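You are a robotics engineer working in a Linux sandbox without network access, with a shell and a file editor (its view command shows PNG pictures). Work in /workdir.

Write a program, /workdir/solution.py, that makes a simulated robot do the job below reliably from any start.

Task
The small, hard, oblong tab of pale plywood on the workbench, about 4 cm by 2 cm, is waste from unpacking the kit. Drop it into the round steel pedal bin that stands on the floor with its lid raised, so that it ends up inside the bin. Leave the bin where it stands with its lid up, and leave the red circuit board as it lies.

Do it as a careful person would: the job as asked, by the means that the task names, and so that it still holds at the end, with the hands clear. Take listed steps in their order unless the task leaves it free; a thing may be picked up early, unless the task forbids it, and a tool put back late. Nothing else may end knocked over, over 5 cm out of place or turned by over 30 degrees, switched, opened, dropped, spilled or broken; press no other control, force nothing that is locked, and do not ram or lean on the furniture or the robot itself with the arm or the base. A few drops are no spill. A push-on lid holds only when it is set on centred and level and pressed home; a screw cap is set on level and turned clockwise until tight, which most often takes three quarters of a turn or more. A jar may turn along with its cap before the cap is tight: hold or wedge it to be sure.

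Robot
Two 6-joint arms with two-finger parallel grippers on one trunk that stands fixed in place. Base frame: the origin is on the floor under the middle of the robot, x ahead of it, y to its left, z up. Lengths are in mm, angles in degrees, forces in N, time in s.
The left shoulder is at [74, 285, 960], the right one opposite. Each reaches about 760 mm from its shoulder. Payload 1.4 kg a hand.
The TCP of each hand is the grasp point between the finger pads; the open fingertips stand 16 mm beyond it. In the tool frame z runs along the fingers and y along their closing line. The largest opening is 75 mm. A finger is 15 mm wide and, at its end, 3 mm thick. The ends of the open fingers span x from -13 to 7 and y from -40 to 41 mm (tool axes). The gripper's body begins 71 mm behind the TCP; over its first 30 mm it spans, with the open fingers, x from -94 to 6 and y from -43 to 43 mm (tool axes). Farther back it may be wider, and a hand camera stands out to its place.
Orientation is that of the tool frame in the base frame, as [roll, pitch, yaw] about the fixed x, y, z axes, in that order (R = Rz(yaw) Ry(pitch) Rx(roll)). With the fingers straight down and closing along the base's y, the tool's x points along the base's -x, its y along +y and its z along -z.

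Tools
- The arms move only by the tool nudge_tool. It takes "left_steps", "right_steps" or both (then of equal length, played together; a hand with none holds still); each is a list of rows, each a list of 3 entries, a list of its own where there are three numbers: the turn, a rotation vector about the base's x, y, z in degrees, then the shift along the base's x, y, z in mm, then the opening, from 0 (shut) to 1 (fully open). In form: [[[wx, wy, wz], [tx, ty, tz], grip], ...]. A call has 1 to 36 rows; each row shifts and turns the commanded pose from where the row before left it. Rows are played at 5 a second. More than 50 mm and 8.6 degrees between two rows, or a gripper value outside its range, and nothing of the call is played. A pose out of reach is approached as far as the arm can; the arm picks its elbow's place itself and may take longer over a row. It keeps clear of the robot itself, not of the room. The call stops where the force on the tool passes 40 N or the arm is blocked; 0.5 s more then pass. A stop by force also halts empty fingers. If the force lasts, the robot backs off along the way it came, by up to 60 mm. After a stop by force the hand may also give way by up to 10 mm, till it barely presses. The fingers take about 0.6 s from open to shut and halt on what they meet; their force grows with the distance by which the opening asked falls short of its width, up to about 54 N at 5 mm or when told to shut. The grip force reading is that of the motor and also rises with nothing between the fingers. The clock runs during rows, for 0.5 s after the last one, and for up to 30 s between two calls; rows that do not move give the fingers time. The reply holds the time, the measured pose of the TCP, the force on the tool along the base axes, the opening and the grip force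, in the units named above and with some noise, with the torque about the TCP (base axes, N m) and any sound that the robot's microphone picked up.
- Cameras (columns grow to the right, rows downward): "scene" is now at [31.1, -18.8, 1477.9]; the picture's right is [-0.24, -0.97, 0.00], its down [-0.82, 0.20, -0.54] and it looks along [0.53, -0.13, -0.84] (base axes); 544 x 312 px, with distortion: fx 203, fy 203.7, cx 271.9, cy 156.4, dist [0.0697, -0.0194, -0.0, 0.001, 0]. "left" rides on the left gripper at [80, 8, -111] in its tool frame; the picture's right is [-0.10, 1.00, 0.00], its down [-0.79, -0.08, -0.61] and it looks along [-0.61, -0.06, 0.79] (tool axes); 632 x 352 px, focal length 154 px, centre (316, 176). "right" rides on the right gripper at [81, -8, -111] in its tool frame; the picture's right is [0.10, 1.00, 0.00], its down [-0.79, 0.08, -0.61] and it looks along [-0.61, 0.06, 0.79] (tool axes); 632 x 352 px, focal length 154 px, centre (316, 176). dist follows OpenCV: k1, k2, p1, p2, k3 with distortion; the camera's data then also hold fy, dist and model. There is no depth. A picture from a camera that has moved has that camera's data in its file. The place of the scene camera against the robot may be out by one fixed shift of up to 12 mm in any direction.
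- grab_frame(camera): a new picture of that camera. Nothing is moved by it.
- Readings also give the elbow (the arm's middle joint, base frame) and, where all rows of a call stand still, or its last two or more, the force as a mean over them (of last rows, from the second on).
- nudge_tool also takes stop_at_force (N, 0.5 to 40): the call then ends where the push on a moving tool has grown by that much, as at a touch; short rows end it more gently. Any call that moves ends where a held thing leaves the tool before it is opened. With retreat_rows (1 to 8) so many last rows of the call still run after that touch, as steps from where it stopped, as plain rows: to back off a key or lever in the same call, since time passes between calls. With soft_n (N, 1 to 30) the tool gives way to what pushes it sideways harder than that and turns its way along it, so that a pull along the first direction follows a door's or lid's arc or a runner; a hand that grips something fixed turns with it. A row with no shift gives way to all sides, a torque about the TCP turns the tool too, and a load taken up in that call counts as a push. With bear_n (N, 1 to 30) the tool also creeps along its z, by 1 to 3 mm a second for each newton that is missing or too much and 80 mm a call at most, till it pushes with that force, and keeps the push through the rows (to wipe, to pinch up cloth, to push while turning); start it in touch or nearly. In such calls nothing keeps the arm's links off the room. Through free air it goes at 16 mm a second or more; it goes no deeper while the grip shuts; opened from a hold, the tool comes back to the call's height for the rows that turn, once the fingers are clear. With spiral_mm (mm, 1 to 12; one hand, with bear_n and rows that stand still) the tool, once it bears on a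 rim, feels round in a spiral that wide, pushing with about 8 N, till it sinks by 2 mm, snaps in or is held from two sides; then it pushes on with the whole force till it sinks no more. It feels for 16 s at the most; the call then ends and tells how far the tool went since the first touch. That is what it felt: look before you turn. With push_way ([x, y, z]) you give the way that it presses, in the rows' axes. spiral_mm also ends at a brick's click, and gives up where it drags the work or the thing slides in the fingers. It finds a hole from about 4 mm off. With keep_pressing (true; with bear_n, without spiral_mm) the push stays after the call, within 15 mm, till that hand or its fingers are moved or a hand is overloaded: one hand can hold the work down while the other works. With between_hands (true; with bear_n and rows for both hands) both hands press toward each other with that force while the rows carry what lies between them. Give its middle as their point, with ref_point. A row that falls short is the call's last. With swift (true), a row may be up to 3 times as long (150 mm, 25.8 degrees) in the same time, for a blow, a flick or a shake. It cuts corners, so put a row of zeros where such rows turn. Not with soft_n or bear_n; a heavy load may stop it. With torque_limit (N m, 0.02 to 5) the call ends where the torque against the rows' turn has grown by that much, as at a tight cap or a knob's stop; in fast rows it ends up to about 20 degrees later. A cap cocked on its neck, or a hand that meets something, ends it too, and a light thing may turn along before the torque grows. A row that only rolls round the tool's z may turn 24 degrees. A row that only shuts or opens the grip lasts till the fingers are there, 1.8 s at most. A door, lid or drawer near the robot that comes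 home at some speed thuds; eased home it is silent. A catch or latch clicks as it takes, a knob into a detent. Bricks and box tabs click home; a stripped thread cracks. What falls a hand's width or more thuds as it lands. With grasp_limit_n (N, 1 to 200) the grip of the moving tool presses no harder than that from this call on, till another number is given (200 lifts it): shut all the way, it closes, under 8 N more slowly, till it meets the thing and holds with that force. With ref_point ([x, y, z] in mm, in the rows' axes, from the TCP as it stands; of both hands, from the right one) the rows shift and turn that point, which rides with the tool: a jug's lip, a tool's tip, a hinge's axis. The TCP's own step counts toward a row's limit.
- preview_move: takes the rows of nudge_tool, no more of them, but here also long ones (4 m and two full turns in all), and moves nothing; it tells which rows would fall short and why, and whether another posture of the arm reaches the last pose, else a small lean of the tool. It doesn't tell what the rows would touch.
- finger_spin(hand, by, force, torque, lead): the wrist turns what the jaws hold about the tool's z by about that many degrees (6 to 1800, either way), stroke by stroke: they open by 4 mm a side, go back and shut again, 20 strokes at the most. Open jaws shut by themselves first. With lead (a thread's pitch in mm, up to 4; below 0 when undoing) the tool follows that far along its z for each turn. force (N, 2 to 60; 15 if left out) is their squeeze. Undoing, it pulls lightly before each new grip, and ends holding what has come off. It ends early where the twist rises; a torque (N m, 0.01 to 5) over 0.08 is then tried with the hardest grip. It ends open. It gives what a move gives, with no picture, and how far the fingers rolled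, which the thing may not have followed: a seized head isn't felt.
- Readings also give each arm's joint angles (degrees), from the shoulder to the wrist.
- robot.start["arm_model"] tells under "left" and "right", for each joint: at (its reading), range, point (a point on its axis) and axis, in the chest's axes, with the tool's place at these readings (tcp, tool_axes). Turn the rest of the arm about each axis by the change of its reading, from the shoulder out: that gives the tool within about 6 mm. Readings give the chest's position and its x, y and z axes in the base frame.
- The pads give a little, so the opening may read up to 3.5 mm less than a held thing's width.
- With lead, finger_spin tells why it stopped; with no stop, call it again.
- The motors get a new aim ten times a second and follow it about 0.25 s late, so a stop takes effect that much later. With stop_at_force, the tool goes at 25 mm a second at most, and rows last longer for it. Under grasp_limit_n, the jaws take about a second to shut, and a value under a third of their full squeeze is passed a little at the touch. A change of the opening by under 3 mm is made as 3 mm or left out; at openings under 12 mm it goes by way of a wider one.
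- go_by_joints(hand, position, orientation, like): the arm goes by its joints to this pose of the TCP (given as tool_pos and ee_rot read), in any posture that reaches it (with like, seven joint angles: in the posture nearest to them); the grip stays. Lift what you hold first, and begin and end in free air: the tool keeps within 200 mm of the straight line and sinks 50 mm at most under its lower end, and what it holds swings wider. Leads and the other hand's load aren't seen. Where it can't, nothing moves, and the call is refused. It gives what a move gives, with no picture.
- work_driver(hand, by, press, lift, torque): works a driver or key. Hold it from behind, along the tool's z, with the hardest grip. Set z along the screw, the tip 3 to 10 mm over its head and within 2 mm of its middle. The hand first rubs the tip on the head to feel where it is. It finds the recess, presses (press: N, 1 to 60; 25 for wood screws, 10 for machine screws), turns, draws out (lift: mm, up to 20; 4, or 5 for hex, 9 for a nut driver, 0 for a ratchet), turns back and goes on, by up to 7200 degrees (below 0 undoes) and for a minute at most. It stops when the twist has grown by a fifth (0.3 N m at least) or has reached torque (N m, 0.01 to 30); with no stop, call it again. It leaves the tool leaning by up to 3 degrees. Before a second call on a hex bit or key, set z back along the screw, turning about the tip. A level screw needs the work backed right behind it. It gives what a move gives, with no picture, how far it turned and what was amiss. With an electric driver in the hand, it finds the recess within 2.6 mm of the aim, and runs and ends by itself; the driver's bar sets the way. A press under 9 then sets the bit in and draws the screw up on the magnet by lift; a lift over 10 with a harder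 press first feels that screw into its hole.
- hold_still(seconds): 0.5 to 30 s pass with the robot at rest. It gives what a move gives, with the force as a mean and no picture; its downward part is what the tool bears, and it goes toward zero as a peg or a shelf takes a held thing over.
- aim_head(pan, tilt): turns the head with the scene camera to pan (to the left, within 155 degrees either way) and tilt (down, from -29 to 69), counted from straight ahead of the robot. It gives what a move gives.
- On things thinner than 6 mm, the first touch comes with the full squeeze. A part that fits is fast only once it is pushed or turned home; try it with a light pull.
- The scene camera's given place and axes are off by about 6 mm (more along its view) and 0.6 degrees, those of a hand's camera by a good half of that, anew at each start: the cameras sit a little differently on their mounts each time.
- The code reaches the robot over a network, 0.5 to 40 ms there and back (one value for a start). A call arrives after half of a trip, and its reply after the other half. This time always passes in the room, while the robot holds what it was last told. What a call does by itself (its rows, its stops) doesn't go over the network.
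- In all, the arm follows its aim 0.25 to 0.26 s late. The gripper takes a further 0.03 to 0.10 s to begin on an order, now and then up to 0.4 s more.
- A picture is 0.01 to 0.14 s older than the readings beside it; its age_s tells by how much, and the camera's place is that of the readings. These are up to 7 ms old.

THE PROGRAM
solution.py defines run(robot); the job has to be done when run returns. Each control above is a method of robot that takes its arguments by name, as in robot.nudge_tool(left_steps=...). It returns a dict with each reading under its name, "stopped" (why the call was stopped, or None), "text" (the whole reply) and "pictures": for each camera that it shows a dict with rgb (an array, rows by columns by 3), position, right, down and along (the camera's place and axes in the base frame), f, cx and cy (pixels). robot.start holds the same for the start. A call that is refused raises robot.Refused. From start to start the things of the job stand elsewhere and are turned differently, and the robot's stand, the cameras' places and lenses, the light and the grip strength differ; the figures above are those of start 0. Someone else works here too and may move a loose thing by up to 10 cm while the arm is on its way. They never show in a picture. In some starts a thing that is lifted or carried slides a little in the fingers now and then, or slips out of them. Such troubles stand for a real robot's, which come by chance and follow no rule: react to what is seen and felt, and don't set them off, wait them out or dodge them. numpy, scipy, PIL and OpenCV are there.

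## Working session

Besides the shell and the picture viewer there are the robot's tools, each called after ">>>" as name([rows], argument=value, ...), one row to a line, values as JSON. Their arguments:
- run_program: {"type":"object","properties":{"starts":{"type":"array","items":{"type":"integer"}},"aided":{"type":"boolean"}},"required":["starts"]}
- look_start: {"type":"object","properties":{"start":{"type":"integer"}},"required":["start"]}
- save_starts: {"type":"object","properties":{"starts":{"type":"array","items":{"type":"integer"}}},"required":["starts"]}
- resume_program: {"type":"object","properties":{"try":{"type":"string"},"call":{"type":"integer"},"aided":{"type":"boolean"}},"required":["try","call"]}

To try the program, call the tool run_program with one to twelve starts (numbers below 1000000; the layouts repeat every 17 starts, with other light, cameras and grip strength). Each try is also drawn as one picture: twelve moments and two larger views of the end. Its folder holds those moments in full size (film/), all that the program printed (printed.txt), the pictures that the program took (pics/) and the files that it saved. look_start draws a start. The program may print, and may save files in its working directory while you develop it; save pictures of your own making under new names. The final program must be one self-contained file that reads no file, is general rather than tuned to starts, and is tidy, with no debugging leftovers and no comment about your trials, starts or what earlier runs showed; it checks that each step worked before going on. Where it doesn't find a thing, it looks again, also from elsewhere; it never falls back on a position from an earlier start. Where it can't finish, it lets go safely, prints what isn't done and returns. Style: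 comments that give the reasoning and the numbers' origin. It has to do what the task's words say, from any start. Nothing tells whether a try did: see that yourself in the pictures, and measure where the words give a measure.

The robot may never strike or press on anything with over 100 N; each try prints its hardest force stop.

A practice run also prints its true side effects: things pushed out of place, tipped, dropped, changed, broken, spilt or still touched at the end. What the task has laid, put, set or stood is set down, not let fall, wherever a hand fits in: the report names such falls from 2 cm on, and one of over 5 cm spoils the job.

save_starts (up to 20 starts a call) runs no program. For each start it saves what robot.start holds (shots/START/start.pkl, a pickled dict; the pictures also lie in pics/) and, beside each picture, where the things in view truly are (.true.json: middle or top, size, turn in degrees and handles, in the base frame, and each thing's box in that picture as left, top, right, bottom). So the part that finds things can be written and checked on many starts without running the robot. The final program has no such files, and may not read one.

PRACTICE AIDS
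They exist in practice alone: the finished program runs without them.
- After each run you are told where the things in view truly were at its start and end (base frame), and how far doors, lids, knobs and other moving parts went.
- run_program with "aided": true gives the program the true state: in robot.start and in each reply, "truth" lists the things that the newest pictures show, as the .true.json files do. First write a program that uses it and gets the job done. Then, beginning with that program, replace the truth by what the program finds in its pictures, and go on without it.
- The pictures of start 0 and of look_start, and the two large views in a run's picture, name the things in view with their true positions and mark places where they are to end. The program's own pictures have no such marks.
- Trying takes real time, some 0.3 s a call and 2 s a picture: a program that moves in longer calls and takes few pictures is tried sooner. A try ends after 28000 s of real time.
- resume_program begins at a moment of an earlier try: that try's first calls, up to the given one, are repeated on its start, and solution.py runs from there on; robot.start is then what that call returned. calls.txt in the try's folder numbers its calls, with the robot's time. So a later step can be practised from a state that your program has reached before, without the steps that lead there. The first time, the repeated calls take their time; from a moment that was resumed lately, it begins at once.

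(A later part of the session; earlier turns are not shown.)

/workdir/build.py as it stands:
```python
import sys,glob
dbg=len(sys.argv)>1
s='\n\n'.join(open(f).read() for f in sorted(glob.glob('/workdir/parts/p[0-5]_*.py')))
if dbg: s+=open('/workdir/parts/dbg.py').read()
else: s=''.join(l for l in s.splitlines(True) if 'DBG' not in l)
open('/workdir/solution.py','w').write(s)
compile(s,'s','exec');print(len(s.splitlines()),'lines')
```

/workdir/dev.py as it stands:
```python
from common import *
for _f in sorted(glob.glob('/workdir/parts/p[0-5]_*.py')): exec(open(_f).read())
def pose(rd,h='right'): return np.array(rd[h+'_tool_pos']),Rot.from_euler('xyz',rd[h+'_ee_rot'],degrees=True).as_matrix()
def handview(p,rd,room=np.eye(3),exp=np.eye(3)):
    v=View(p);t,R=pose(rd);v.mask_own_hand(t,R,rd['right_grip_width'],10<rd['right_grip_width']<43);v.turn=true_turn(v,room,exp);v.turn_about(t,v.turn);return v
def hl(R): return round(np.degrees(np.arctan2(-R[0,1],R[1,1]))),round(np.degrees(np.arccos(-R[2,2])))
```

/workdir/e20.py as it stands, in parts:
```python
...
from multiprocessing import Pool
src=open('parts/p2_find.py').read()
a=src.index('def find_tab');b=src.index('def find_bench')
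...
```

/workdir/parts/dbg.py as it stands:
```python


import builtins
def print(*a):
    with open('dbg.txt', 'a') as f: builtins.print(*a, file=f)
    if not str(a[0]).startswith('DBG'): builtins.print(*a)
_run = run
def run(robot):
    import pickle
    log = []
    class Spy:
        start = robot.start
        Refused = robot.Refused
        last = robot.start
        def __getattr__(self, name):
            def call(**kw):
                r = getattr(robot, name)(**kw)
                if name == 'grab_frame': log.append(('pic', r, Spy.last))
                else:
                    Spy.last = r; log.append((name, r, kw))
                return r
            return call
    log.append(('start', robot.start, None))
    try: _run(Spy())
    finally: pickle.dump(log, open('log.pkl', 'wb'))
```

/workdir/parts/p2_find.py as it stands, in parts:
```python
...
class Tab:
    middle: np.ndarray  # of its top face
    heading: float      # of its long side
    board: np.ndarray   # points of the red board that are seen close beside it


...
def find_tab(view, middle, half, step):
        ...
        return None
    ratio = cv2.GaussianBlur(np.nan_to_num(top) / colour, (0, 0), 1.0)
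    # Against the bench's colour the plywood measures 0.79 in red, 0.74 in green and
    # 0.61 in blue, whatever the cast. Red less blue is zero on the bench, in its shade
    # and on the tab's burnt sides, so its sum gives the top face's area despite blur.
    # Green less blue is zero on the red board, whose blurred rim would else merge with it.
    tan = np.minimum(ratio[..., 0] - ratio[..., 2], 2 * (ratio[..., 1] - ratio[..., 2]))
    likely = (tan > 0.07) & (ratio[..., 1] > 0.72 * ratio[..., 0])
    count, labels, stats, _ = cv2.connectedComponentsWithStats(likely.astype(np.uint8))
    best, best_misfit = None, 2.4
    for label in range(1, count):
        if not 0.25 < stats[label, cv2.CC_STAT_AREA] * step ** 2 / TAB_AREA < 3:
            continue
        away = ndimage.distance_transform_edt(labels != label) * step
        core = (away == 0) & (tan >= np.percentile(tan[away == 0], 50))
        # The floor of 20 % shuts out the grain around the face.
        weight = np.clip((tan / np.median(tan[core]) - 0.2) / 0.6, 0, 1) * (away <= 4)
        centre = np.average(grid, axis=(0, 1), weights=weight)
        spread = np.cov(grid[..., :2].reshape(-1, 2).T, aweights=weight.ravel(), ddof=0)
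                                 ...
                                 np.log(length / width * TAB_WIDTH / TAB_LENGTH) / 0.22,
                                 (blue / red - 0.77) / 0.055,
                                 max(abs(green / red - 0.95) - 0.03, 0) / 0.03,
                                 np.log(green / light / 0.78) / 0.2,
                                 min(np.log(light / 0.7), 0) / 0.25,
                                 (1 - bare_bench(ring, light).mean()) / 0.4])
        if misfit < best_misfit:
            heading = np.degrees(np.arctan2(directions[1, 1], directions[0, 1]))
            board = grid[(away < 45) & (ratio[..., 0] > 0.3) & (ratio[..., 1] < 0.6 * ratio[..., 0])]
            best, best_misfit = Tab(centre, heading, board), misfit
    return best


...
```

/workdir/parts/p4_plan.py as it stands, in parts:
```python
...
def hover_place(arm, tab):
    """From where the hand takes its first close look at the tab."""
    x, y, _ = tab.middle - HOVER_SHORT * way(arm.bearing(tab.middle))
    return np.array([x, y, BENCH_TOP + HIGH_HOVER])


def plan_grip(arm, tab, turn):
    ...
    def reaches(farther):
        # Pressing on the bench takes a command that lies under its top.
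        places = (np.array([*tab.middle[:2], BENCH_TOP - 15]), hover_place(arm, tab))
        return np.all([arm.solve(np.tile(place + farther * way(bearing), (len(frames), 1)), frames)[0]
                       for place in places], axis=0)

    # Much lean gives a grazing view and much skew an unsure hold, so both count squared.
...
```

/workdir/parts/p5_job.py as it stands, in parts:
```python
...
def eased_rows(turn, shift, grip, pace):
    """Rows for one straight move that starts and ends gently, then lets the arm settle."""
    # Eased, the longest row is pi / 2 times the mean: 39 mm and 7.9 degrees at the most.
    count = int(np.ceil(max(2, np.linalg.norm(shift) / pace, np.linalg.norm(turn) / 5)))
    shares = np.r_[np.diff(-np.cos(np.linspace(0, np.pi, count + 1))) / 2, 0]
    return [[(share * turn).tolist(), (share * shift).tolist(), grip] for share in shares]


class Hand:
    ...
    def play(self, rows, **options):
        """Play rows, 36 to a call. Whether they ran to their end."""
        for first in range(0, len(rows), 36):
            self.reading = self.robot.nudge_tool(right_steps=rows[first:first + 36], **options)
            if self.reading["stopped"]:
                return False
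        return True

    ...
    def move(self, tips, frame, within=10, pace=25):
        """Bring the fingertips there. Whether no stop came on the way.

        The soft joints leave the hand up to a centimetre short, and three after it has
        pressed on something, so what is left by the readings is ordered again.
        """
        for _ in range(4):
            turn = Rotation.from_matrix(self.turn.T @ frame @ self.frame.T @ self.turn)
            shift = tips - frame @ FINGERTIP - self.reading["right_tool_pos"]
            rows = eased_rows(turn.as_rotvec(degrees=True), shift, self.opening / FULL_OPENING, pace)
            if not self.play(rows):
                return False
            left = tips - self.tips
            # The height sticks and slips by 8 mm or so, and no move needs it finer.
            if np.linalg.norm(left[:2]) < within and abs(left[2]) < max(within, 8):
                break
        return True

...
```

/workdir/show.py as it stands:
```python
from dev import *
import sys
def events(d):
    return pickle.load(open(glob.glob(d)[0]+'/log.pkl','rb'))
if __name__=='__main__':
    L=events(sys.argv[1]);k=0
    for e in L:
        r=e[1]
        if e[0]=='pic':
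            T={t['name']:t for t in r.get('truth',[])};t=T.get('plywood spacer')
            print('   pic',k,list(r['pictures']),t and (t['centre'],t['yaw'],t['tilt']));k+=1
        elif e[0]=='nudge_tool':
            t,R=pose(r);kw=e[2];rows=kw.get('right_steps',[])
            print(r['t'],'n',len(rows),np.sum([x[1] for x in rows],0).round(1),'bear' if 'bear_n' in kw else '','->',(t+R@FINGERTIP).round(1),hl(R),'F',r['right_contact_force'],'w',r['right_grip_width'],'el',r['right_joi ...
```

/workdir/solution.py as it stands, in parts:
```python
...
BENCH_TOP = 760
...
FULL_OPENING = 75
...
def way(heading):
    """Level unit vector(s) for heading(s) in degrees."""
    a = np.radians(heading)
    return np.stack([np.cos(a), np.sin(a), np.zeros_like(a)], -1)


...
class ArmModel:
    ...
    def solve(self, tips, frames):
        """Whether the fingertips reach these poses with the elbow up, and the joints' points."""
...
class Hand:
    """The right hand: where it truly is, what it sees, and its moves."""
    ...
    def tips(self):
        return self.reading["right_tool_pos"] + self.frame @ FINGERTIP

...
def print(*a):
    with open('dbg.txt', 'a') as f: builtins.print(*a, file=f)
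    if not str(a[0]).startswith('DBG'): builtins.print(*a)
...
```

```bash
cd /workdir && cat runs/020_start3/dbg.txt runs/020_start6/dbg.txt; python3 - <<'EOF'
from show import *
for k,e in enumerate([e for e in events('runs/020_start3') if e[0]=='pic']):
    T={t['name']:t for t in e[1].get('truth',[])}
    print(k,T.get('heater board',{}).get('centre'),T.get('plywood spacer',{}).get('centre'))
EOF
cat > parts/test_stop.py <<'EOF'

# TEST ONLY: fake a stop with the tab still held (on the way down), or a slip at the lift
_hplay = Hand.play
_state = {'done': False}
def _play(self, rows, **o):
    mode = 0 if self.robot.start['truth'][0] and any(t['name'] == 'pedal bin' and round(t['centre'][0]) == 355 for t in self.robot.start['truth']) else 1
    if self.holding and not _state['done']:
        z = self.tips[2]; dz = sum(r[1][2] for r in rows)
        if mode == 0 and dz > 15:
            _state['done'] = True; print('DBG FAKE SLIP', self.tips.round())
            _hplay(self, rows + [[[0, 0, 0], [0, 0, 0], 0.8]] * 3 + [[[0, 0, 0], [0, 0, 0], 0]] * 2)
            self.reading['stopped'] = 'fake'
            return False
        if mode == 1 and z < 700 and dz < -100:
            _state['done'] = True; print('DBG FAKE STOP', self.tips.round())
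            _hplay(self, rows[:len(rows) // 2])
            self.reading['stopped'] = 'fake'
            return False
    return _hplay(self, rows, **o)
Hand.play = _play
EOF
python3 build.py dbg && cat parts/test_stop.py >> solution.py
```

```text
DBG search [ 510. -108.  765.]
DBG spot [ 499. -115.  854.] [510. -99.] 152 0
DBG spot [ 510. -101.  784.] [512. -98.] 155 0
DBG spot [ 512. -100.  760.] [508. -99.] 156 0
DBG   miss [-4.3 -0.9] 4 drift [  2.3   1.5 -24. ]
DBG shut 20.5 heading -23 lean 5 span 22
DBG ---- placed
DBG search [581.  -3. 765.]
DBG bin [ 462. -371.  345.] 192.0 66 7
DBG spot [575. -12. 862.] [579.   6.] 169 2686
DBG spot [575.   5. 782.] [580.   6.] 169 2983
DBG spot [579.   7. 761.] [579.   3.] 170 2891
DBG   miss [-3.9 -1.3] 1 drift [  3.7   2.8 -21.2]
DBG shut 40.6 heading 70 lean 40 span 42
DBG mouth [ 461. -374.  345.] 40.3
DBG release [ 467. -373.  390.] thud
DBG yellow 0.35
Done: the tab lies in the bin.
DBG search [508. -66. 765.]
DBG spot [499. -74. 854.] [508. -77.] -155 0
DBG spot [503. -76. 785.] [510. -79.] -155 0
DBG spot [510. -79. 757.] [512. -77.] -155 0
DBG   miss [2.  1.4] 0 drift [  1.4   0.2 -25.8]
DBG shut 20.5 heading 24 lean 15 span 22
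DBG ---- placed
DBG search [ 684. -100.  765.]
DBG bin [ 444. -382.  345.] 12.0 158 36
DBG spot [ 675. -107.  865.] [ 681. -107.] -164 0
DBG spot [ 680. -107.  784.] [ 669. -114.] -165 0
DBG spot [ 686. -105.  750.] [ 687. -109.] -165 0
DBG   miss [-0. -4.] -2 drift [  5.4   1.4 -33.6]
DBG shut 20.5 heading 14 lean 45 span 22
DBG mouth [ 442. -384.  345.] 20.5
DBG release [ 452. -385.  389.] thud
DBG yellow 0.34
Done: the tab lies in the bin.
0 [584.0, 79.0, 761.0] [508.0, -98.0, 762.0]
1 [584.0, 79.0, 761.0] [508.0, -98.0, 762.0]
2 [584.0, 79.0, 761.0] [508.0, -98.0, 762.0]
3 [584.0, 79.0, 761.0] [508.0, -98.0, 762.0]
4 [587.0, 85.0, 761.0] [580.0, 6.0, 762.0]
5 [587.0, 85.0, 761.0] [580.0, 6.0, 762.0]
6 [587.0, 85.0, 761.0] [580.0, 6.0, 762.0]
7 [587.0, 85.0, 761.0] [580.0, 6.0, 762.0]
8 [587.0, 85.0, 761.0] [580.0, 6.0, 762.0]
9 [587.0, 85.0, 761.0] [580.0, 6.0, 762.0]
10 [587.0, 85.0, 761.0] [580.0, 6.0, 762.0]
11 [587.0, 85.0, 761.0] [462.0, -365.0, 810.0]
12 [587.0, 85.0, 761.0] [470.0, -374.0, 26.0]
985 lines
```

>>> run_program(starts=[4,5], aided=true)

```text
start 4: the program ran to its end; ended at 63 s after 43 calls; force stops 0; side effects: none; picture: runs/021_start4/film.png
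truly, at the start (base frame, mm): plywood spacer middle [525.0, -55.0, 762.0], turned -117.0 degrees; pedal bin middle [355.0, -350.0, 172.0], turned -7.0 degrees; heater board middle [473.0, 107.0, 761.0], turned 31.0 degrees; brass wool tip cleaner middle [685.0, 405.0, 781.0], turned -90.0 degrees; solder wick reel middle [683.0, 294.0, 764.0], turned -80.0 degrees; iron rest middle [740.0, 485.0, 793.0], turned -90.0 degrees; flux jar lid middle [700.0, 180.0, 792.0], turned -90.0 degrees; flux jar middle [700.0, 180.0, 777.0], turned -90.0 degrees; hot plate switch middle [676.0, 110.0, 812.0], slid to 0.0 (shut 0.0, open 12.0)
truly, at the end (base frame, mm): plywood spacer middle [360.0, -349.0, 26.0], turned 169.0 degrees; pedal bin middle [355.0, -350.0, 172.0], turned -7.0 degrees; heater board middle [473.0, 107.0, 761.0], turned 31.0 degrees; brass wool tip cleaner middle [685.0, 405.0, 781.0], turned -90.0 degrees; solder wick reel middle [683.0, 294.0, 764.0], turned -80.0 degrees; iron rest middle [740.0, 485.0, 793.0], turned -90.0 degrees; flux jar lid middle [700.0, 180.0, 792.0], turned -90.0 degrees; flux jar middle [700.0, 180.0, 777.0], turned -90.0 degrees; hot plate switch middle [676.0, 110.0, 812.0], slid to 0.0 (shut 0.0, open 12.0)
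truly, parts that move: hot plate switch slides from 0 (shut) to 12 (open) mm: 0 at the start, 0 to 0 on the way, 0 at the end; pedal bin lid turns from 0 (shut) to 94 (open) degrees: 94 at the start, 94 to 94 on the way, 94 at the end; hot plate dial turns from 0 (shut) to 240 (open) degrees: 0 at the start, 0 to 0 on the way, 0 at the end; pedal turns from 0 (shut) to 6 (open) degrees: -0 at the start, -0 to -0 on the way, -0 at the end
Done: the tab lies in the bin.

start 5: the program ran to its end; ended at 96 s after 66 calls; force stops 0; side effects: none; picture: runs/021_start5/film.png
truly, at the start (base frame, mm): plywood spacer middle [483.0, -31.0, 762.0], turned 145.0 degrees; pedal bin middle [467.0, -325.0, 172.0], turned -58.0 degrees; heater board middle [511.0, 247.0, 761.0], turned -39.0 degrees
truly, at the end (base frame, mm): plywood spacer middle [481.0, -324.0, 26.0], turned 147.0 degrees; pedal bin middle [467.0, -325.0, 172.0], turned -58.0 degrees; heater board middle [511.0, 247.0, 761.0], turned -39.0 degrees
truly, parts that move: pedal bin lid turns from 0 (shut) to 94 (open) degrees: 94 at the start, 94 to 94 on the way, 94 at the end; hot plate dial turns from 0 (shut) to 240 (open) degrees: 0 at the start, 0 to 0 on the way, 0 at the end; hot plate switch slides from 0 (shut) to 12 (open) mm: 0 at the start, 0 to 0 on the way, 0 at the end; pedal turns from 0 (shut) to 6 (open) degrees: -0 at the start, -0 to -0 on the way, -0 at the end
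Done: the tab lies in the bin.
```

```bash
cd /workdir && cat runs/021_start4/dbg.txt runs/021_start5/dbg.txt; python3 build.py; awk 'length>100{print FILENAME": "FNR": "length}' solution.py; python3 -m pyflakes solution.py 2>&1 | head; grep -n -i -E "dbg|truth|trial|start [0-9]|open\(|pickle|earlier" solution.py; python3 - <<'EOF'
import ast,re
s=open('/workdir/solution.py').read()
t=ast.parse(s)
names=[]
for n in ast.walk(t):
    if isinstance(n,(ast.FunctionDef,ast.ClassDef)):names.append(n.name)
    if isinstance(n,ast.Name) and isinstance(n.ctx,ast.Store):names.append(n.id)
    if isinstance(n,ast.Attribute) and isinstance(n.ctx,ast.Store):names.append(n.attr)
for n in set(names):
    if len(re.findall(r'\b'+n+r'\b',s))<2:print('once',n)
print(len(re.findall(r'\.lean\b',s)))
EOF
```

```text
DBG search [529. -41. 765.]
DBG bin [ 354. -353.  345.] 84.0 151 42
DBG spot [524. -50. 859.] [525. -44.] 63 0
DBG spot [522. -44. 786.] [529. -42.] 62 0
DBG spot [523. -44. 766.] [526. -46.] 62 0
DBG   miss [-0.6 -3.7] -1 drift [  0.7   0.9 -19.9]
DBG shut 20.5 heading 62 lean 15 span 22
DBG FAKE SLIP [523. -42. 766.]
DBG stopped fake 0.0 [519. -44. 774.]
DBG search [530. -46. 765.]
DBG spot [519. -54. 856.] [527. -47.] 60 0
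DBG spot [525. -46. 787.] [528. -43.] 58 0
DBG spot [525. -46. 766.] [526. -48.] 60 0
DBG   miss [-1.4 -1.6] 0 drift [ -0.    0.3 -21. ]
DBG shut 20.5 heading 60 lean 15 span 22
DBG mouth [ 357. -354.  345.] 20.5
DBG release [ 359. -353.  391.] thud
DBG yellow 0.33
Done: the tab lies in the bin.
DBG search [484. -28. 765.]
DBG bin [ 467. -321.  345.] 30.0 187 36
DBG spot [479. -34. 862.] [486. -31.] 144 0
DBG spot [484. -31. 785.] [485. -31.] 143 0
DBG spot [484. -31. 761.] [483. -30.] 145 0
DBG   miss [-1.2  0.1] 1 drift [  0.2  -0.  -24. ]
DBG shut 20.5 heading -34 lean 15 span 22
DBG mouth [ 470. -327.  345.] 20.5
DBG FAKE STOP [ 466. -320.  662.]
DBG stopped fake 20.5 [ 468. -320.  505.]
DBG bin [ 470. -323.  345.] 30.0 169 51
DBG search [486. -28. 765.]
DBG spot [474. -35. 854.] [487. -31.] 143 0
DBG spot [486. -30. 787.] [486. -30.] 142 0
DBG spot [486. -29. 761.] [485. -29.] 143 0
DBG   miss [-1.6 -0.5] 1 drift [ -0.    0.  -25.4]
DBG shut 20.5 heading -36 lean 15 span 22
DBG mouth [ 468. -326.  345.] 20.5
DBG release [ 480. -324.  392.] thud
DBG yellow 0.32
Done: the tab lies in the bin.
951 lines
solution.py: 307: 101
solution.py: 571: 102
solution.py: 664: 101
python3.13: No module named pyflakes
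1
```

```bash
cd /workdir && python3 - <<'EOF'
def sub(f,a,b):
    s=open(f).read();assert s.count(a)==1,(f,a,s.count(a));open(f,'w').write(s.replace(a,b))
sub('parts/p2_find.py','''            board = grid[(away < 45) & (ratio[..., 0] > 0.3) & (ratio[..., 1] < 0.6 * ratio[..., 0])]
            best, best_misfit = Tab(centre, heading, board), misfit
''','''            best, best_misfit = Tab(centre, heading, grid[board & (away < 45)]), misfit
''')
sub('parts/p2_find.py','''    count, labels, stats, _ = cv2''','''    board = (ratio[..., 0] > 0.3) & (ratio[..., 1] < 0.6 * ratio[..., 0])
    count, labels, stats, _ = cv2''')
sub('parts/p2_find.py','''    best, best_misfit = None, 2.4
''','''    best, best_misfit = None, 2.4  # the tab scores about 1; brass, solder and print over 2.6
''')
sub('parts/p4_plan.py','''        places = (np.array([*tab.middle[:2], BENCH_TOP - 15]), hover_place(arm, tab))
        return np.all([arm.solve(np.tile(place + farther * way(bearing), (len(frames), 1)), frames)[0]
                       for place in places], axis=0)
''','''        places = np.array([[*tab.middle[:2], BENCH_TOP - 15], hover_place(arm, tab)])
        return np.all([arm.solve(np.tile(place, (len(frames), 1)), frames)[0]
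                       for place in places + farther * way(bearing)], axis=0)
''')
sub('parts/p4_plan.py','''    heading: float
    lean: float
    span''','''    heading: float
    lean: float
    span''')
sub('parts/p5_job.py','''            rows = eased_rows(turn.as_rotvec(degrees=True), shift, self.opening / FULL_OPENING, pace)
            if not self.play(rows):
''','''            grip = self.opening / FULL_OPENING
            if not self.play(eased_rows(turn.as_rotvec(degrees=True), shift, grip, pace)):
''')
EOF
python3 build.py; awk 'length>100{print FILENAME": "FNR": "length}' solution.py; cp solution.py final_v1.py
```

```text
951 lines
```

>>> run_program(starts=[306,307,308,309,310,311,312,313,314], aided=false)

```text
start 306: the program ran to its end; ended at 56 s after 38 calls; force stops 0; side effects: none; picture: runs/022_start306/film.png
truly, at the start (base frame, mm): plywood spacer middle [514.0, -68.0, 762.0], turned -85.0 degrees; pedal bin middle [435.0, -324.0, 172.0], turned -13.0 degrees; heater board middle [483.0, 113.0, 761.0], turned -171.0 degrees
truly, at the end (base frame, mm): plywood spacer middle [442.0, -326.0, 26.0], turned 177.0 degrees; pedal bin middle [435.0, -324.0, 172.0], turned -13.0 degrees; heater board middle [483.0, 113.0, 761.0], turned -171.0 degrees; brass wool tip cleaner middle [685.0, 355.0, 781.0], turned -90.0 degrees; solder wick reel middle [683.0, 244.0, 764.0], turned -80.0 degrees
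truly, parts that move: pedal bin lid turns from 0 (shut) to 94 (open) degrees: 94 at the start, 94 to 94 on the way, 94 at the end; hot plate dial turns from 0 (shut) to 240 (open) degrees: 0 at the start, 0 to 0 on the way, 0 at the end; hot plate switch slides from 0 (shut) to 12 (open) mm: 0 at the start, 0 to 0 on the way, 0 at the end; pedal turns from 0 (shut) to 6 (open) degrees: -0 at the start, -0 to -0 on the way, -0 at the end
Done: the tab lies in the bin.

start 307: the program ran to its end; ended at 48 s after 34 calls; force stops 0; side effects: none; picture: runs/022_start307/film.png
truly, at the start (base frame, mm): plywood spacer middle [571.0, -53.0, 762.0], turned 82.0 degrees; pedal bin middle [475.0, -389.0, 172.0], turned -140.0 degrees; heater board middle [511.0, 86.0, 761.0], turned -43.0 degrees
truly, at the end (base frame, mm): plywood spacer middle [479.0, -394.0, 26.0], turned -13.0 degrees; pedal bin middle [475.0, -389.0, 172.0], turned -140.0 degrees; heater board middle [511.0, 86.0, 761.0], turned -43.0 degrees
truly, parts that move: pedal bin lid turns from 0 (shut) to 94 (open) degrees: 94 at the start, 94 to 94 on the way, 94 at the end; hot plate dial turns from 0 (shut) to 240 (open) degrees: 0 at the start, 0 to 0 on the way, 0 at the end; hot plate switch slides from 0 (shut) to 12 (open) mm: 0 at the start, 0 to 0 on the way, 0 at the end; pedal turns from 0 (shut) to 6 (open) degrees: -0 at the start, -0 to -0 on the way, -0 at the end
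Done: the tab lies in the bin.

start 308: the program ran to its end; ended at 46 s after 31 calls; force stops 0; side effects: none; picture: runs/022_start308/film.png
truly, at the start (base frame, mm): plywood spacer middle [440.0, 39.0, 762.0], turned -11.0 degrees; pedal bin middle [470.0, -221.0, 172.0], turned -138.0 degrees; heater board middle [562.0, 209.0, 761.0], turned 126.0 degrees; hot plate switch middle [676.0, 110.0, 812.0], slid to 0.0 (shut 0.0, open 12.0); hot plate dial middle [692.0, 28.0, 812.0], turned to 0.0 degrees (shut 0.0, open 240.0); flux jar lid middle [700.0, 180.0, 792.0], turned -90.0 degrees; flux jar middle [700.0, 180.0, 777.0], turned -90.0 degrees
truly, at the end (base frame, mm): plywood spacer middle [472.0, -221.0, 26.0], turned 43.0 degrees; pedal bin middle [470.0, -221.0, 172.0], turned -138.0 degrees; heater board middle [562.0, 209.0, 761.0], turned 126.0 degrees; solder wick reel middle [683.0, 294.0, 764.0], turned -80.0 degrees; brass wool tip cleaner middle [685.0, 405.0, 781.0], turned -90.0 degrees; flux jar lid middle [700.0, 180.0, 792.0], turned -90.0 degrees
truly, parts that move: hot plate switch slides from 0 (shut) to 12 (open) mm: 0 at the start, 0 to 0 on the way, 0 at the end; hot plate dial turns from 0 (shut) to 240 (open) degrees: 0 at the start, 0 to 0 on the way, 0 at the end; pedal bin lid turns from 0 (shut) to 94 (open) degrees: 94 at the start, 94 to 94 on the way, 94 at the end; pedal turns from 0 (shut) to 6 (open) degrees: -0 at the start, -0 to -0 on the way, -0 at the end
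Done: the tab lies in the bin.

start 309: the program ran to its end; ended at 43 s after 30 calls; force stops 0; side effects: none; picture: runs/022_start309/film.png
truly, at the start (base frame, mm): plywood spacer middle [508.0, -98.0, 762.0], turned 152.0 degrees; pedal bin middle [459.0, -371.0, 172.0], turned 97.0 degrees; heater board middle [584.0, 79.0, 761.0], turned 173.0 degrees; brass wool tip cleaner middle [735.0, 355.0, 781.0], turned -90.0 degrees; solder wick reel middle [733.0, 244.0, 764.0], turned -80.0 degrees; iron rest middle [790.0, 435.0, 793.0], turned -90.0 degrees
truly, at the end (base frame, mm): plywood spacer middle [462.0, -369.0, 26.0], turned 140.0 degrees; pedal bin middle [459.0, -371.0, 172.0], turned 97.0 degrees; heater board middle [584.0, 79.0, 761.0], turned 173.0 degrees; brass wool tip cleaner middle [735.0, 355.0, 781.0], turned -90.0 degrees; solder wick reel middle [733.0, 244.0, 764.0], turned -80.0 degrees; iron rest middle [790.0, 435.0, 793.0], turned -90.0 degrees
truly, parts that move: pedal bin lid turns from 0 (shut) to 94 (open) degrees: 94 at the start, 94 to 94 on the way, 94 at the end; hot plate dial turns from 0 (shut) to 240 (open) degrees: 0 at the start, 0 to 0 on the way, 0 at the end; hot plate switch slides from 0 (shut) to 12 (open) mm: 0 at the start, 0 to 0 on the way, 0 at the end; pedal turns from 0 (shut) to 6 (open) degrees: -0 at the start, -0 to -0 on the way, -0 at the end
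Done: the tab lies in the bin.

start 310: the program ran to its end; ended at 54 s after 38 calls; force stops 0; side effects: none; picture: runs/022_start310/film.png
truly, at the start (base frame, mm): plywood spacer middle [525.0, -55.0, 762.0], turned -117.0 degrees; pedal bin middle [355.0, -350.0, 172.0], turned -7.0 degrees; heater board middle [473.0, 107.0, 761.0], turned 31.0 degrees; brass wool tip cleaner middle [685.0, 405.0, 781.0], turned -90.0 degrees; solder wick reel middle [683.0, 294.0, 764.0], turned -80.0 degrees; iron rest middle [740.0, 485.0, 793.0], turned -90.0 degrees; flux jar lid middle [700.0, 180.0, 792.0], turned -90.0 degrees; flux jar middle [700.0, 180.0, 777.0], turned -90.0 degrees; hot plate switch middle [676.0, 110.0, 812.0], slid to 0.0 (shut 0.0, open 12.0)
truly, at the end (base frame, mm): plywood spacer middle [357.0, -351.0, 26.0], turned 168.0 degrees; pedal bin middle [355.0, -350.0, 172.0], turned -7.0 degrees; heater board middle [473.0, 107.0, 761.0], turned 31.0 degrees; brass wool tip cleaner middle [685.0, 405.0, 781.0], turned -90.0 degrees; solder wick reel middle [683.0, 294.0, 764.0], turned -80.0 degrees; iron rest middle [740.0, 485.0, 793.0], turned -90.0 degrees; flux jar lid middle [700.0, 180.0, 792.0], turned -90.0 degrees; flux jar middle [700.0, 180.0, 777.0], turned -90.0 degrees; hot plate switch middle [676.0, 110.0, 812.0], slid to 0.0 (shut 0.0, open 12.0)
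truly, parts that move: hot plate switch slides from 0 (shut) to 12 (open) mm: 0 at the start, 0 to 0 on the way, 0 at the end; pedal bin lid turns from 0 (shut) to 94 (open) degrees: 94 at the start, 94 to 94 on the way, 94 at the end; hot plate dial turns from 0 (shut) to 240 (open) degrees: 0 at the start, 0 to 0 on the way, 0 at the end; pedal turns from 0 (shut) to 6 (open) degrees: -0 at the start, -0 to -0 on the way, -0 at the end
Done: the tab lies in the bin.

start 311: the program ran to its end; ended at 58 s after 40 calls; force stops 0; side effects: none; picture: runs/022_start311/film.png
truly, at the start (base frame, mm): plywood spacer middle [483.0, -31.0, 762.0], turned 145.0 degrees; pedal bin middle [467.0, -325.0, 172.0], turned -58.0 degrees; heater board middle [511.0, 247.0, 761.0], turned -39.0 degrees
truly, at the end (base frame, mm): plywood spacer middle [476.0, -320.0, 26.0], turned 57.0 degrees; pedal bin middle [467.0, -325.0, 172.0], turned -58.0 degrees; heater board middle [511.0, 247.0, 761.0], turned -39.0 degrees
truly, parts that move: pedal bin lid turns from 0 (shut) to 94 (open) degrees: 94 at the start, 94 to 94 on the way, 94 at the end; hot plate dial turns from 0 (shut) to 240 (open) degrees: 0 at the start, 0 to 0 on the way, 0 at the end; hot plate switch slides from 0 (shut) to 12 (open) mm: 0 at the start, 0 to 0 on the way, 0 at the end; pedal turns from 0 (shut) to 6 (open) degrees: -0 at the start, -0 to -0 on the way, -0 at the end
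Done: the tab lies in the bin.

start 312: the program ran to its end; ended at 47 s after 31 calls; force stops 0; side effects: none; picture: runs/022_start312/film.png
truly, at the start (base frame, mm): plywood spacer middle [511.0, -70.0, 762.0], turned -155.0 degrees; pedal bin middle [443.0, -385.0, 172.0], turned -78.0 degrees; heater board middle [619.0, 222.0, 761.0], turned 44.0 degrees
truly, at the end (base frame, mm): plywood spacer middle [447.0, -388.0, 26.0], turned 168.0 degrees; pedal bin middle [443.0, -385.0, 172.0], turned -78.0 degrees; heater board middle [619.0, 222.0, 761.0], turned 44.0 degrees
truly, parts that move: pedal bin lid turns from 0 (shut) to 94 (open) degrees: 94 at the start, 94 to 94 on the way, 94 at the end; hot plate dial turns from 0 (shut) to 240 (open) degrees: 0 at the start, 0 to 0 on the way, 0 at the end; hot plate switch slides from 0 (shut) to 12 (open) mm: 0 at the start, 0 to 0 on the way, 0 at the end; pedal turns from 0 (shut) to 6 (open) degrees: -0 at the start, -0 to -0 on the way, -0 at the end
Done: the tab lies in the bin.

start 313: the program ran to its end; ended at 49 s after 34 calls; force stops 0; side effects: none; picture: runs/022_start313/film.png
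truly, at the start (base frame, mm): plywood spacer middle [497.0, 10.0, 762.0], turned 71.0 degrees; pedal bin middle [515.0, -256.0, 172.0], turned 122.0 degrees; heater board middle [636.0, 167.0, 761.0], turned 35.0 degrees
truly, at the end (base frame, mm): plywood spacer middle [518.0, -257.0, 26.0], turned -39.0 degrees; pedal bin middle [515.0, -256.0, 172.0], turned 122.0 degrees; heater board middle [636.0, 167.0, 761.0], turned 35.0 degrees
truly, parts that move: pedal bin lid turns from 0 (shut) to 94 (open) degrees: 94 at the start, 94 to 94 on the way, 94 at the end; hot plate dial turns from 0 (shut) to 240 (open) degrees: 0 at the start, 0 to 0 on the way, 0 at the end; hot plate switch slides from 0 (shut) to 12 (open) mm: 0 at the start, 0 to 0 on the way, 0 at the end; pedal turns from 0 (shut) to 6 (open) degrees: -0 at the start, -0 to -0 on the way, -0 at the end
Done: the tab lies in the bin.

start 314: the program ran to its end; ended at 43 s after 30 calls; force stops 0; side effects: none; picture: runs/022_start314/film.png
truly, at the start (base frame, mm): plywood spacer middle [507.0, 8.0, 762.0], turned -9.0 degrees; pedal bin middle [438.0, -293.0, 172.0], turned -104.0 degrees; heater board middle [567.0, 368.0, 761.0], turned 163.0 degrees; solder wick reel middle [683.0, 344.0, 764.0], turned -80.0 degrees; brass wool tip cleaner middle [685.0, 455.0, 781.0], turned -90.0 degrees
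truly, at the end (base frame, mm): plywood spacer middle [437.0, -296.0, 26.0], turned 0.0 degrees; pedal bin middle [438.0, -293.0, 172.0], turned -104.0 degrees; heater board middle [567.0, 368.0, 761.0], turned 163.0 degrees; solder wick reel middle [683.0, 344.0, 764.0], turned -80.0 degrees; brass wool tip cleaner middle [685.0, 455.0, 781.0], turned -90.0 degrees
truly, parts that move: pedal bin lid turns from 0 (shut) to 94 (open) degrees: 94 at the start, 94 to 94 on the way, 94 at the end; hot plate dial turns from 0 (shut) to 240 (open) degrees: 0 at the start, 0 to 0 on the way, 0 at the end; hot plate switch slides from 0 (shut) to 12 (open) mm: 0 at the start, 0 to 0 on the way, 0 at the end; pedal turns from 0 (shut) to 6 (open) degrees: -0 at the start, -0 to -0 on the way, -0 at the end
Done: the tab lies in the bin.
```

>>> run_program(starts=[315,316,317,318,319,320,321,322], aided=false)

```text
start 315: the program ran to its end; ended at 67 s after 53 calls; force stops 0; side effects: none; picture: runs/023_start315/film.png
truly, at the start (base frame, mm): plywood spacer middle [522.0, -15.0, 762.0], turned 107.0 degrees; pedal bin middle [442.0, -216.0, 172.0], turned -139.0 degrees; heater board middle [606.0, 152.0, 761.0], turned -114.0 degrees
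truly, at the end (base frame, mm): plywood spacer middle [459.0, -211.0, 26.0], turned 104.0 degrees; pedal bin middle [442.0, -216.0, 172.0], turned -139.0 degrees; heater board middle [606.0, 152.0, 761.0], turned -114.0 degrees
truly, parts that move: pedal bin lid turns from 0 (shut) to 94 (open) degrees: 94 at the start, 94 to 94 on the way, 94 at the end; hot plate dial turns from 0 (shut) to 240 (open) degrees: 0 at the start, 0 to 0 on the way, 0 at the end; hot plate switch slides from 0 (shut) to 12 (open) mm: 0 at the start, 0 to 0 on the way, 0 at the end; pedal turns from 0 (shut) to 6 (open) degrees: -0 at the start, -0 to -0 on the way, -0 at the end
Done: the tab lies in the bin.

start 316: the program ran to its end; ended at 52 s after 36 calls; force stops 0; side effects: none; picture: runs/023_start316/film.png
truly, at the start (base frame, mm): plywood spacer middle [399.0, -27.0, 762.0], turned 110.0 degrees; pedal bin middle [428.0, -360.0, 172.0], turned -83.0 degrees; heater board middle [434.0, 239.0, 761.0], turned -151.0 degrees; brass wool tip cleaner middle [685.0, 405.0, 781.0], turned -90.0 degrees; solder wick reel middle [683.0, 294.0, 764.0], turned -80.0 degrees; iron rest middle [740.0, 485.0, 793.0], turned -90.0 degrees; flux jar lid middle [700.0, 180.0, 792.0], turned -90.0 degrees; flux jar middle [700.0, 180.0, 777.0], turned -90.0 degrees
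truly, at the end (base frame, mm): plywood spacer middle [434.0, -361.0, 26.0], turned -9.0 degrees; pedal bin middle [428.0, -360.0, 172.0], turned -83.0 degrees; heater board middle [434.0, 239.0, 761.0], turned -151.0 degrees; brass wool tip cleaner middle [685.0, 405.0, 781.0], turned -90.0 degrees; solder wick reel middle [683.0, 294.0, 764.0], turned -80.0 degrees; iron rest middle [740.0, 485.0, 793.0], turned -90.0 degrees; flux jar lid middle [700.0, 180.0, 792.0], turned -90.0 degrees; flux jar middle [700.0, 180.0, 777.0], turned -90.0 degrees
truly, parts that move: pedal bin lid turns from 0 (shut) to 94 (open) degrees: 94 at the start, 94 to 94 on the way, 94 at the end; hot plate switch slides from 0 (shut) to 12 (open) mm: 0 at the start, 0 to 0 on the way, 0 at the end; hot plate dial turns from 0 (shut) to 240 (open) degrees: 0 at the start, 0 to 0 on the way, 0 at the end; pedal turns from 0 (shut) to 6 (open) degrees: -0 at the start, -0 to -0 on the way, -0 at the end
Done: the tab lies in the bin.

start 317: the program ran to its end; ended at 40 s after 29 calls; force stops 0; side effects: none; picture: runs/023_start317/film.png
truly, at the start (base frame, mm): plywood spacer middle [508.0, -30.0, 762.0], turned -54.0 degrees; pedal bin middle [386.0, -285.0, 172.0], turned -113.0 degrees; heater board middle [504.0, 268.0, 761.0], turned -61.0 degrees; brass wool tip cleaner middle [685.0, 355.0, 781.0], turned -90.0 degrees; solder wick reel middle [683.0, 244.0, 764.0], turned -80.0 degrees; iron rest middle [740.0, 435.0, 793.0], turned -90.0 degrees; flux jar lid middle [700.0, 130.0, 792.0], turned -90.0 degrees; solder reel middle [771.0, 509.0, 774.0], turned -168.0 degrees; flux jar middle [700.0, 130.0, 777.0], turned -90.0 degrees
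truly, at the end (base frame, mm): plywood spacer middle [393.0, -289.0, 26.0], turned -89.0 degrees; pedal bin middle [386.0, -285.0, 172.0], turned -113.0 degrees; heater board middle [504.0, 268.0, 761.0], turned -61.0 degrees; brass wool tip cleaner middle [685.0, 355.0, 781.0], turned -90.0 degrees; solder wick reel middle [683.0, 244.0, 764.0], turned -80.0 degrees; iron rest middle [740.0, 435.0, 793.0], turned -90.0 degrees; flux jar lid middle [700.0, 130.0, 792.0], turned -90.0 degrees; solder reel middle [771.0, 509.0, 774.0], turned -168.0 degrees; flux jar middle [700.0, 130.0, 777.0], turned -90.0 degrees
truly, parts that move: pedal bin lid turns from 0 (shut) to 94 (open) degrees: 94 at the start, 94 to 94 on the way, 94 at the end; hot plate dial turns from 0 (shut) to 240 (open) degrees: 0 at the start, 0 to 0 on the way, 0 at the end; hot plate switch slides from 0 (shut) to 12 (open) mm: 0 at the start, 0 to 0 on the way, 0 at the end; pedal turns from 0 (shut) to 6 (open) degrees: -0 at the start, -0 to -0 on the way, -0 at the end
Done: the tab lies in the bin.

start 318: the program ran to its end; ended at 53 s after 40 calls; force stops 0; side effects: none; picture: runs/023_start318/film.png
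truly, at the start (base frame, mm): plywood spacer middle [556.0, -45.0, 762.0], turned -41.0 degrees; pedal bin middle [397.0, -164.0, 172.0], turned -174.0 degrees; heater board middle [578.0, 123.0, 761.0], turned -113.0 degrees
truly, at the end (base frame, mm): plywood spacer middle [383.0, -161.0, 26.0], turned -56.0 degrees; pedal bin middle [397.0, -164.0, 172.0], turned -174.0 degrees; heater board middle [578.0, 123.0, 761.0], turned -113.0 degrees
truly, parts that move: pedal bin lid turns from 0 (shut) to 94 (open) degrees: 94 at the start, 94 to 94 on the way, 94 at the end; hot plate dial turns from 0 (shut) to 240 (open) degrees: 0 at the start, 0 to 0 on the way, 0 at the end; hot plate switch slides from 0 (shut) to 12 (open) mm: 0 at the start, 0 to 0 on the way, 0 at the end; pedal turns from 0 (shut) to 6 (open) degrees: -0 at the start, -0 to -0 on the way, -0 at the end
Done: the tab lies in the bin.

start 319: the program ran to its end; ended at 49 s after 33 calls; force stops 0; side effects: none; picture: runs/023_start319/film.png
truly, at the start (base frame, mm): plywood spacer middle [459.0, -71.0, 762.0], turned 167.0 degrees; pedal bin middle [530.0, -380.0, 172.0], turned -175.0 degrees; heater board middle [611.0, 47.0, 761.0], turned 6.0 degrees
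truly, at the end (base frame, mm): plywood spacer middle [534.0, -383.0, 26.0], turned 168.0 degrees; pedal bin middle [530.0, -380.0, 172.0], turned -175.0 degrees; heater board middle [611.0, 47.0, 761.0], turned 6.0 degrees
truly, parts that move: pedal bin lid turns from 0 (shut) to 94 (open) degrees: 94 at the start, 94 to 94 on the way, 94 at the end; hot plate dial turns from 0 (shut) to 240 (open) degrees: 0 at the start, 0 to 0 on the way, 0 at the end; hot plate switch slides from 0 (shut) to 12 (open) mm: 0 at the start, 0 to 0 on the way, 0 at the end; pedal turns from 0 (shut) to 6 (open) degrees: -0 at the start, -0 to -0 on the way, -0 at the end
Done: the tab lies in the bin.

start 320: the program ran to its end; ended at 161 s after 105 calls; force stops 0; side effects: none; picture: runs/023_start320/film.png
truly, at the start (base frame, mm): plywood spacer middle [495.0, -45.0, 762.0], turned -87.0 degrees; pedal bin middle [451.0, -387.0, 172.0], turned 25.0 degrees; heater board middle [553.0, 241.0, 761.0], turned -165.0 degrees; brass wool tip cleaner middle [685.0, 405.0, 781.0], turned -90.0 degrees; solder wick reel middle [683.0, 294.0, 764.0], turned -80.0 degrees; iron rest middle [740.0, 485.0, 793.0], turned -90.0 degrees; flux jar lid middle [700.0, 180.0, 792.0], turned -90.0 degrees; flux jar middle [700.0, 180.0, 777.0], turned -90.0 degrees
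truly, at the end (base frame, mm): plywood spacer middle [495.0, -45.0, 762.0], turned -87.0 degrees; pedal bin middle [451.0, -387.0, 172.0], turned 25.0 degrees; heater board middle [553.0, 241.0, 761.0], turned -165.0 degrees; brass wool tip cleaner middle [685.0, 405.0, 781.0], turned -90.0 degrees; solder wick reel middle [683.0, 294.0, 764.0], turned -80.0 degrees; iron rest middle [740.0, 485.0, 793.0], turned -90.0 degrees; flux jar lid middle [700.0, 180.0, 792.0], turned -90.0 degrees; flux jar middle [700.0, 180.0, 777.0], turned -90.0 degrees
truly, parts that move: pedal bin lid turns from 0 (shut) to 94 (open) degrees: 94 at the start, 94 to 94 on the way, 94 at the end; hot plate switch slides from 0 (shut) to 12 (open) mm: 0 at the start, 0 to 0 on the way, 0 at the end; hot plate dial turns from 0 (shut) to 240 (open) degrees: 0 at the start, 0 to 0 on the way, 0 at the end
The tab is not known to be in the bin: eight tries at the tab have failed.

start 321: the program ran to its end; ended at 48 s after 33 calls; force stops 0; side effects: none; picture: runs/023_start321/film.png
truly, at the start (base frame, mm): plywood spacer middle [407.0, -72.0, 762.0], turned 148.0 degrees; pedal bin middle [475.0, -296.0, 172.0], turned -17.0 degrees; heater board middle [455.0, 144.0, 761.0], turned 9.0 degrees
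truly, at the end (base frame, mm): pedal bin middle [475.0, -296.0, 172.0], turned -17.0 degrees; heater board middle [455.0, 144.0, 761.0], turned 9.0 degrees; brass wool tip cleaner middle [685.0, 355.0, 781.0], turned -90.0 degrees; solder wick reel middle [683.0, 244.0, 764.0], turned -80.0 degrees
truly, parts that move: hot plate dial turns from 0 (shut) to 240 (open) degrees: 0 at the start, 0 to 0 on the way, 0 at the end; pedal bin lid turns from 0 (shut) to 94 (open) degrees: 94 at the start, 94 to 94 on the way, 94 at the end; hot plate switch slides from 0 (shut) to 12 (open) mm: 0 at the start, 0 to 0 on the way, 0 at the end; pedal turns from 0 (shut) to 6 (open) degrees: -0 at the start, -0 to -0 on the way, -0 at the end
Done: the tab lies in the bin.

start 322: the program ran to its end; ended at 73 s after 54 calls; force stops 0; side effects: none; picture: runs/023_start322/film.png
truly, at the start (base frame, mm): plywood spacer middle [571.0, -101.0, 762.0], turned 95.0 degrees; pedal bin middle [469.0, -407.0, 172.0], turned -141.0 degrees; heater board middle [531.0, 35.0, 761.0], turned 153.0 degrees; brass wool tip cleaner middle [735.0, 355.0, 781.0], turned -90.0 degrees; solder wick reel middle [733.0, 244.0, 764.0], turned -80.0 degrees; iron rest middle [790.0, 435.0, 793.0], turned -90.0 degrees
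truly, at the end (base frame, mm): plywood spacer middle [480.0, -411.0, 26.0], turned 76.0 degrees; pedal bin middle [469.0, -407.0, 172.0], turned -141.0 degrees; heater board middle [531.0, 35.0, 761.0], turned 153.0 degrees; brass wool tip cleaner middle [735.0, 355.0, 781.0], turned -90.0 degrees; solder wick reel middle [733.0, 244.0, 764.0], turned -80.0 degrees; iron rest middle [790.0, 435.0, 793.0], turned -90.0 degrees
truly, parts that move: pedal bin lid turns from 0 (shut) to 94 (open) degrees: 94 at the start, 94 to 94 on the way, 94 at the end; hot plate dial turns from 0 (shut) to 240 (open) degrees: 0 at the start, 0 to 0 on the way, 0 at the end; hot plate switch slides from 0 (shut) to 12 (open) mm: 0 at the start, 0 to 0 on the way, 0 at the end; pedal turns from 0 (shut) to 6 (open) degrees: -0 at the start, -0 to -0 on the way, -0 at the end
Done: the tab lies in the bin.
```

View /workdir/runs/022_start311/film.png

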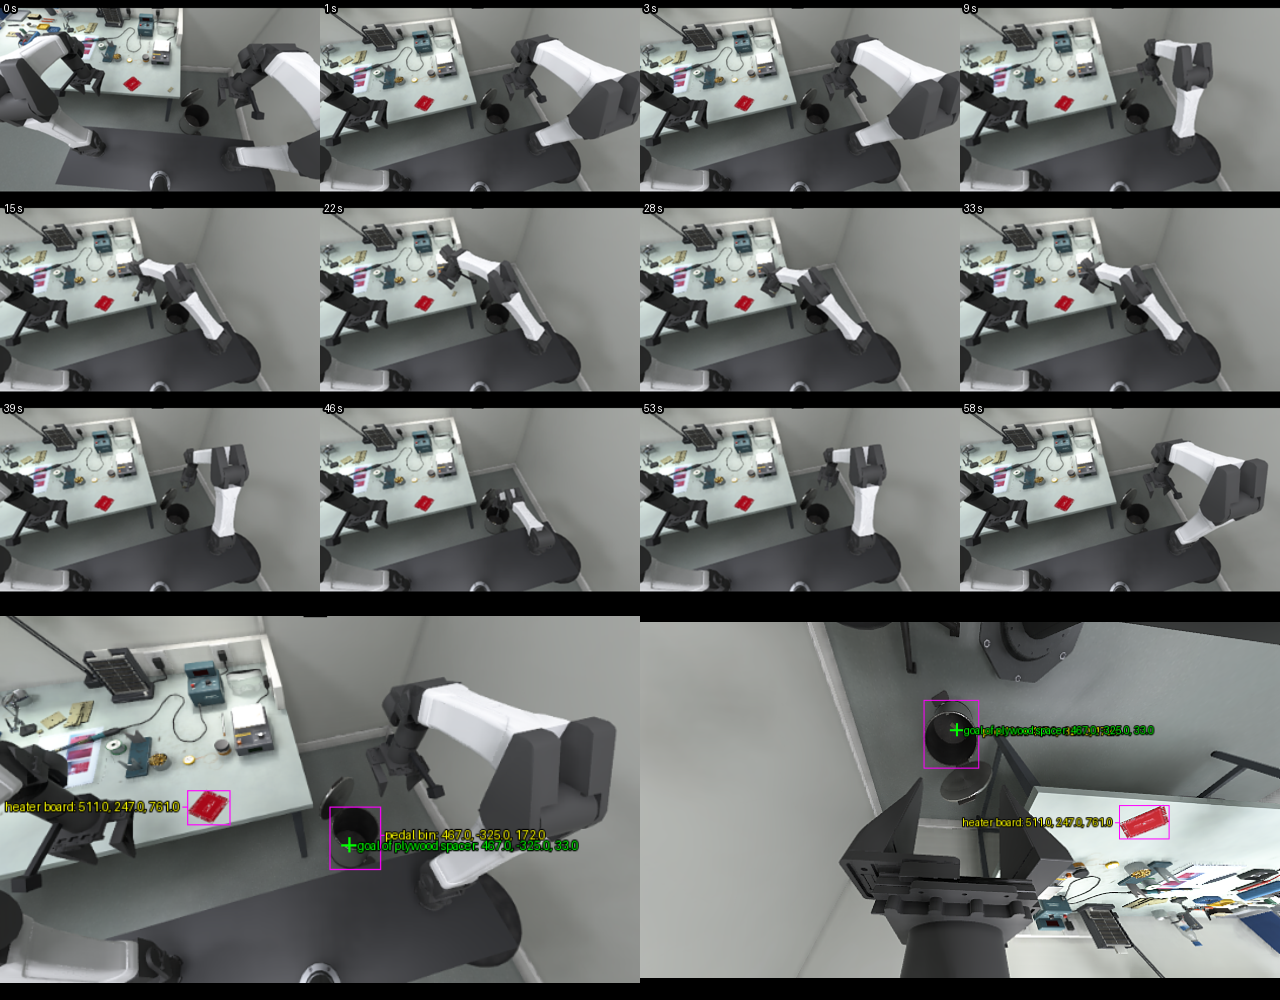

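```bash
cd /workdir && head -40 runs/023_start320/calls.txt | cut -c1-160; ls runs/023_start320/pics | grep png | head -30 | tr '\n' ' '; ls runs/023_start321/pics | grep png | tr '\n' ' '; cat runs/023_start320/pics/*_right.json | head -c 600; python3 - <<'EOF'
import cv2,glob,numpy as np
F=sorted(glob.glob('/workdir/runs/023_start320/pics/*.png'))[3:12]
F+=sorted(glob.glob('/workdir/runs/023_start321/pics/*.png'))[-1:]
ims=[]
for f in F:
    im=cv2.resize(cv2.imread(f),(632,352));cv2.putText(im,f[-27:],(4,16),0,.5,(255,0,255),1);ims.append(im)
cv2.imwrite('/workdir/pics/m.png',np.vstack([np.hstack(ims[i:i+2]) for i in range(0,10,2)]))
EOF
```

```text
1 1.4 s aim_head
2 1.4 s grab_frame
3 1.5 s grab_frame
4 2.5 s aim_head
5 2.5 s grab_frame
6 5.1 s nudge_tool
7 5.1 s grab_frame
8 6.8 s nudge_tool
9 11.9 s nudge_tool
10 11.9 s grab_frame
11 13.9 s nudge_tool
12 13.9 s grab_frame
13 16.5 s nudge_tool
14 18.0 s nudge_tool
15 18.0 s grab_frame
16 19.8 s nudge_tool
17 20.9 s nudge_tool
18 25.4 s nudge_tool
19 26.4 s aim_head
20 26.4 s grab_frame
21 31.0 s nudge_tool
22 31.0 s grab_frame
23 33.0 s nudge_tool
24 33.0 s grab_frame
25 35.6 s nudge_tool
26 37.1 s nudge_tool
27 37.1 s grab_frame
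28 38.9 s nudge_tool
29 40.0 s nudge_tool
30 44.5 s nudge_tool
31 45.5 s aim_head
32 45.5 s grab_frame
33 50.1 s nudge_tool
34 50.1 s grab_frame
35 52.1 s nudge_tool
36 52.1 s grab_frame
37 54.7 s nudge_tool
38 56.2 s nudge_tool
39 56.2 s grab_frame
40 58.0 s nudge_tool
000_left.png 000_right.png 000_scene.png 002_scene.png 003_right.png 005_scene.png 007_right.png 011_right.png 013_right.png 017_right.png 023_scene.png 025_right.png 028_right.png 031_right.png 038_scene.png 040_right.png 043_right.png 046_right.png 053_scene.png 055_right.png 058_right.png 061_right.png 068_scene.png 070_right.png 073_right.png 076_right.png 083_scene.png 085_right.png 088_right.png 091_right.png 000_left.png 000_right.png 000_scene.png 003_scene.png 004_right.png 006_scene.png 008_right.png 013_right.png 015_right.png 019_right.png 025_right.png 036_right.png {"position": [240.5, -309.5, 1060.8], "right": [-0.1043, 0.9945, 0.0074], "down": [0.7818, 0.0774, 0.6188], "along": [0.6148, 0.0703, -0.7856], "f": 153.5, "cx": 316.0, "cy": 176.0, "age_s": 0.021}{"position": [240.6, -309.3, 1060.8], "right": [-0.105, 0.9944, 0.0076], "down": [0.7817, 0.0779, 0.6188], "along": [0.6148, 0.0709, -0.7855], "f": 153.5, "cx": 316.0, "cy": 176.0, "age_s": 0.036}{"position": [356.1, -374.5, 907.3], "right": [0.1009, 0.9946, -0.0209], "down": [0.6549, -0.0506, 0.754], "along": [0.7489, -0.0899, -0.6565], "f": 153.5, "cx": 316.0, "cy": 176.0, "age_s": 0.027}{"position
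```

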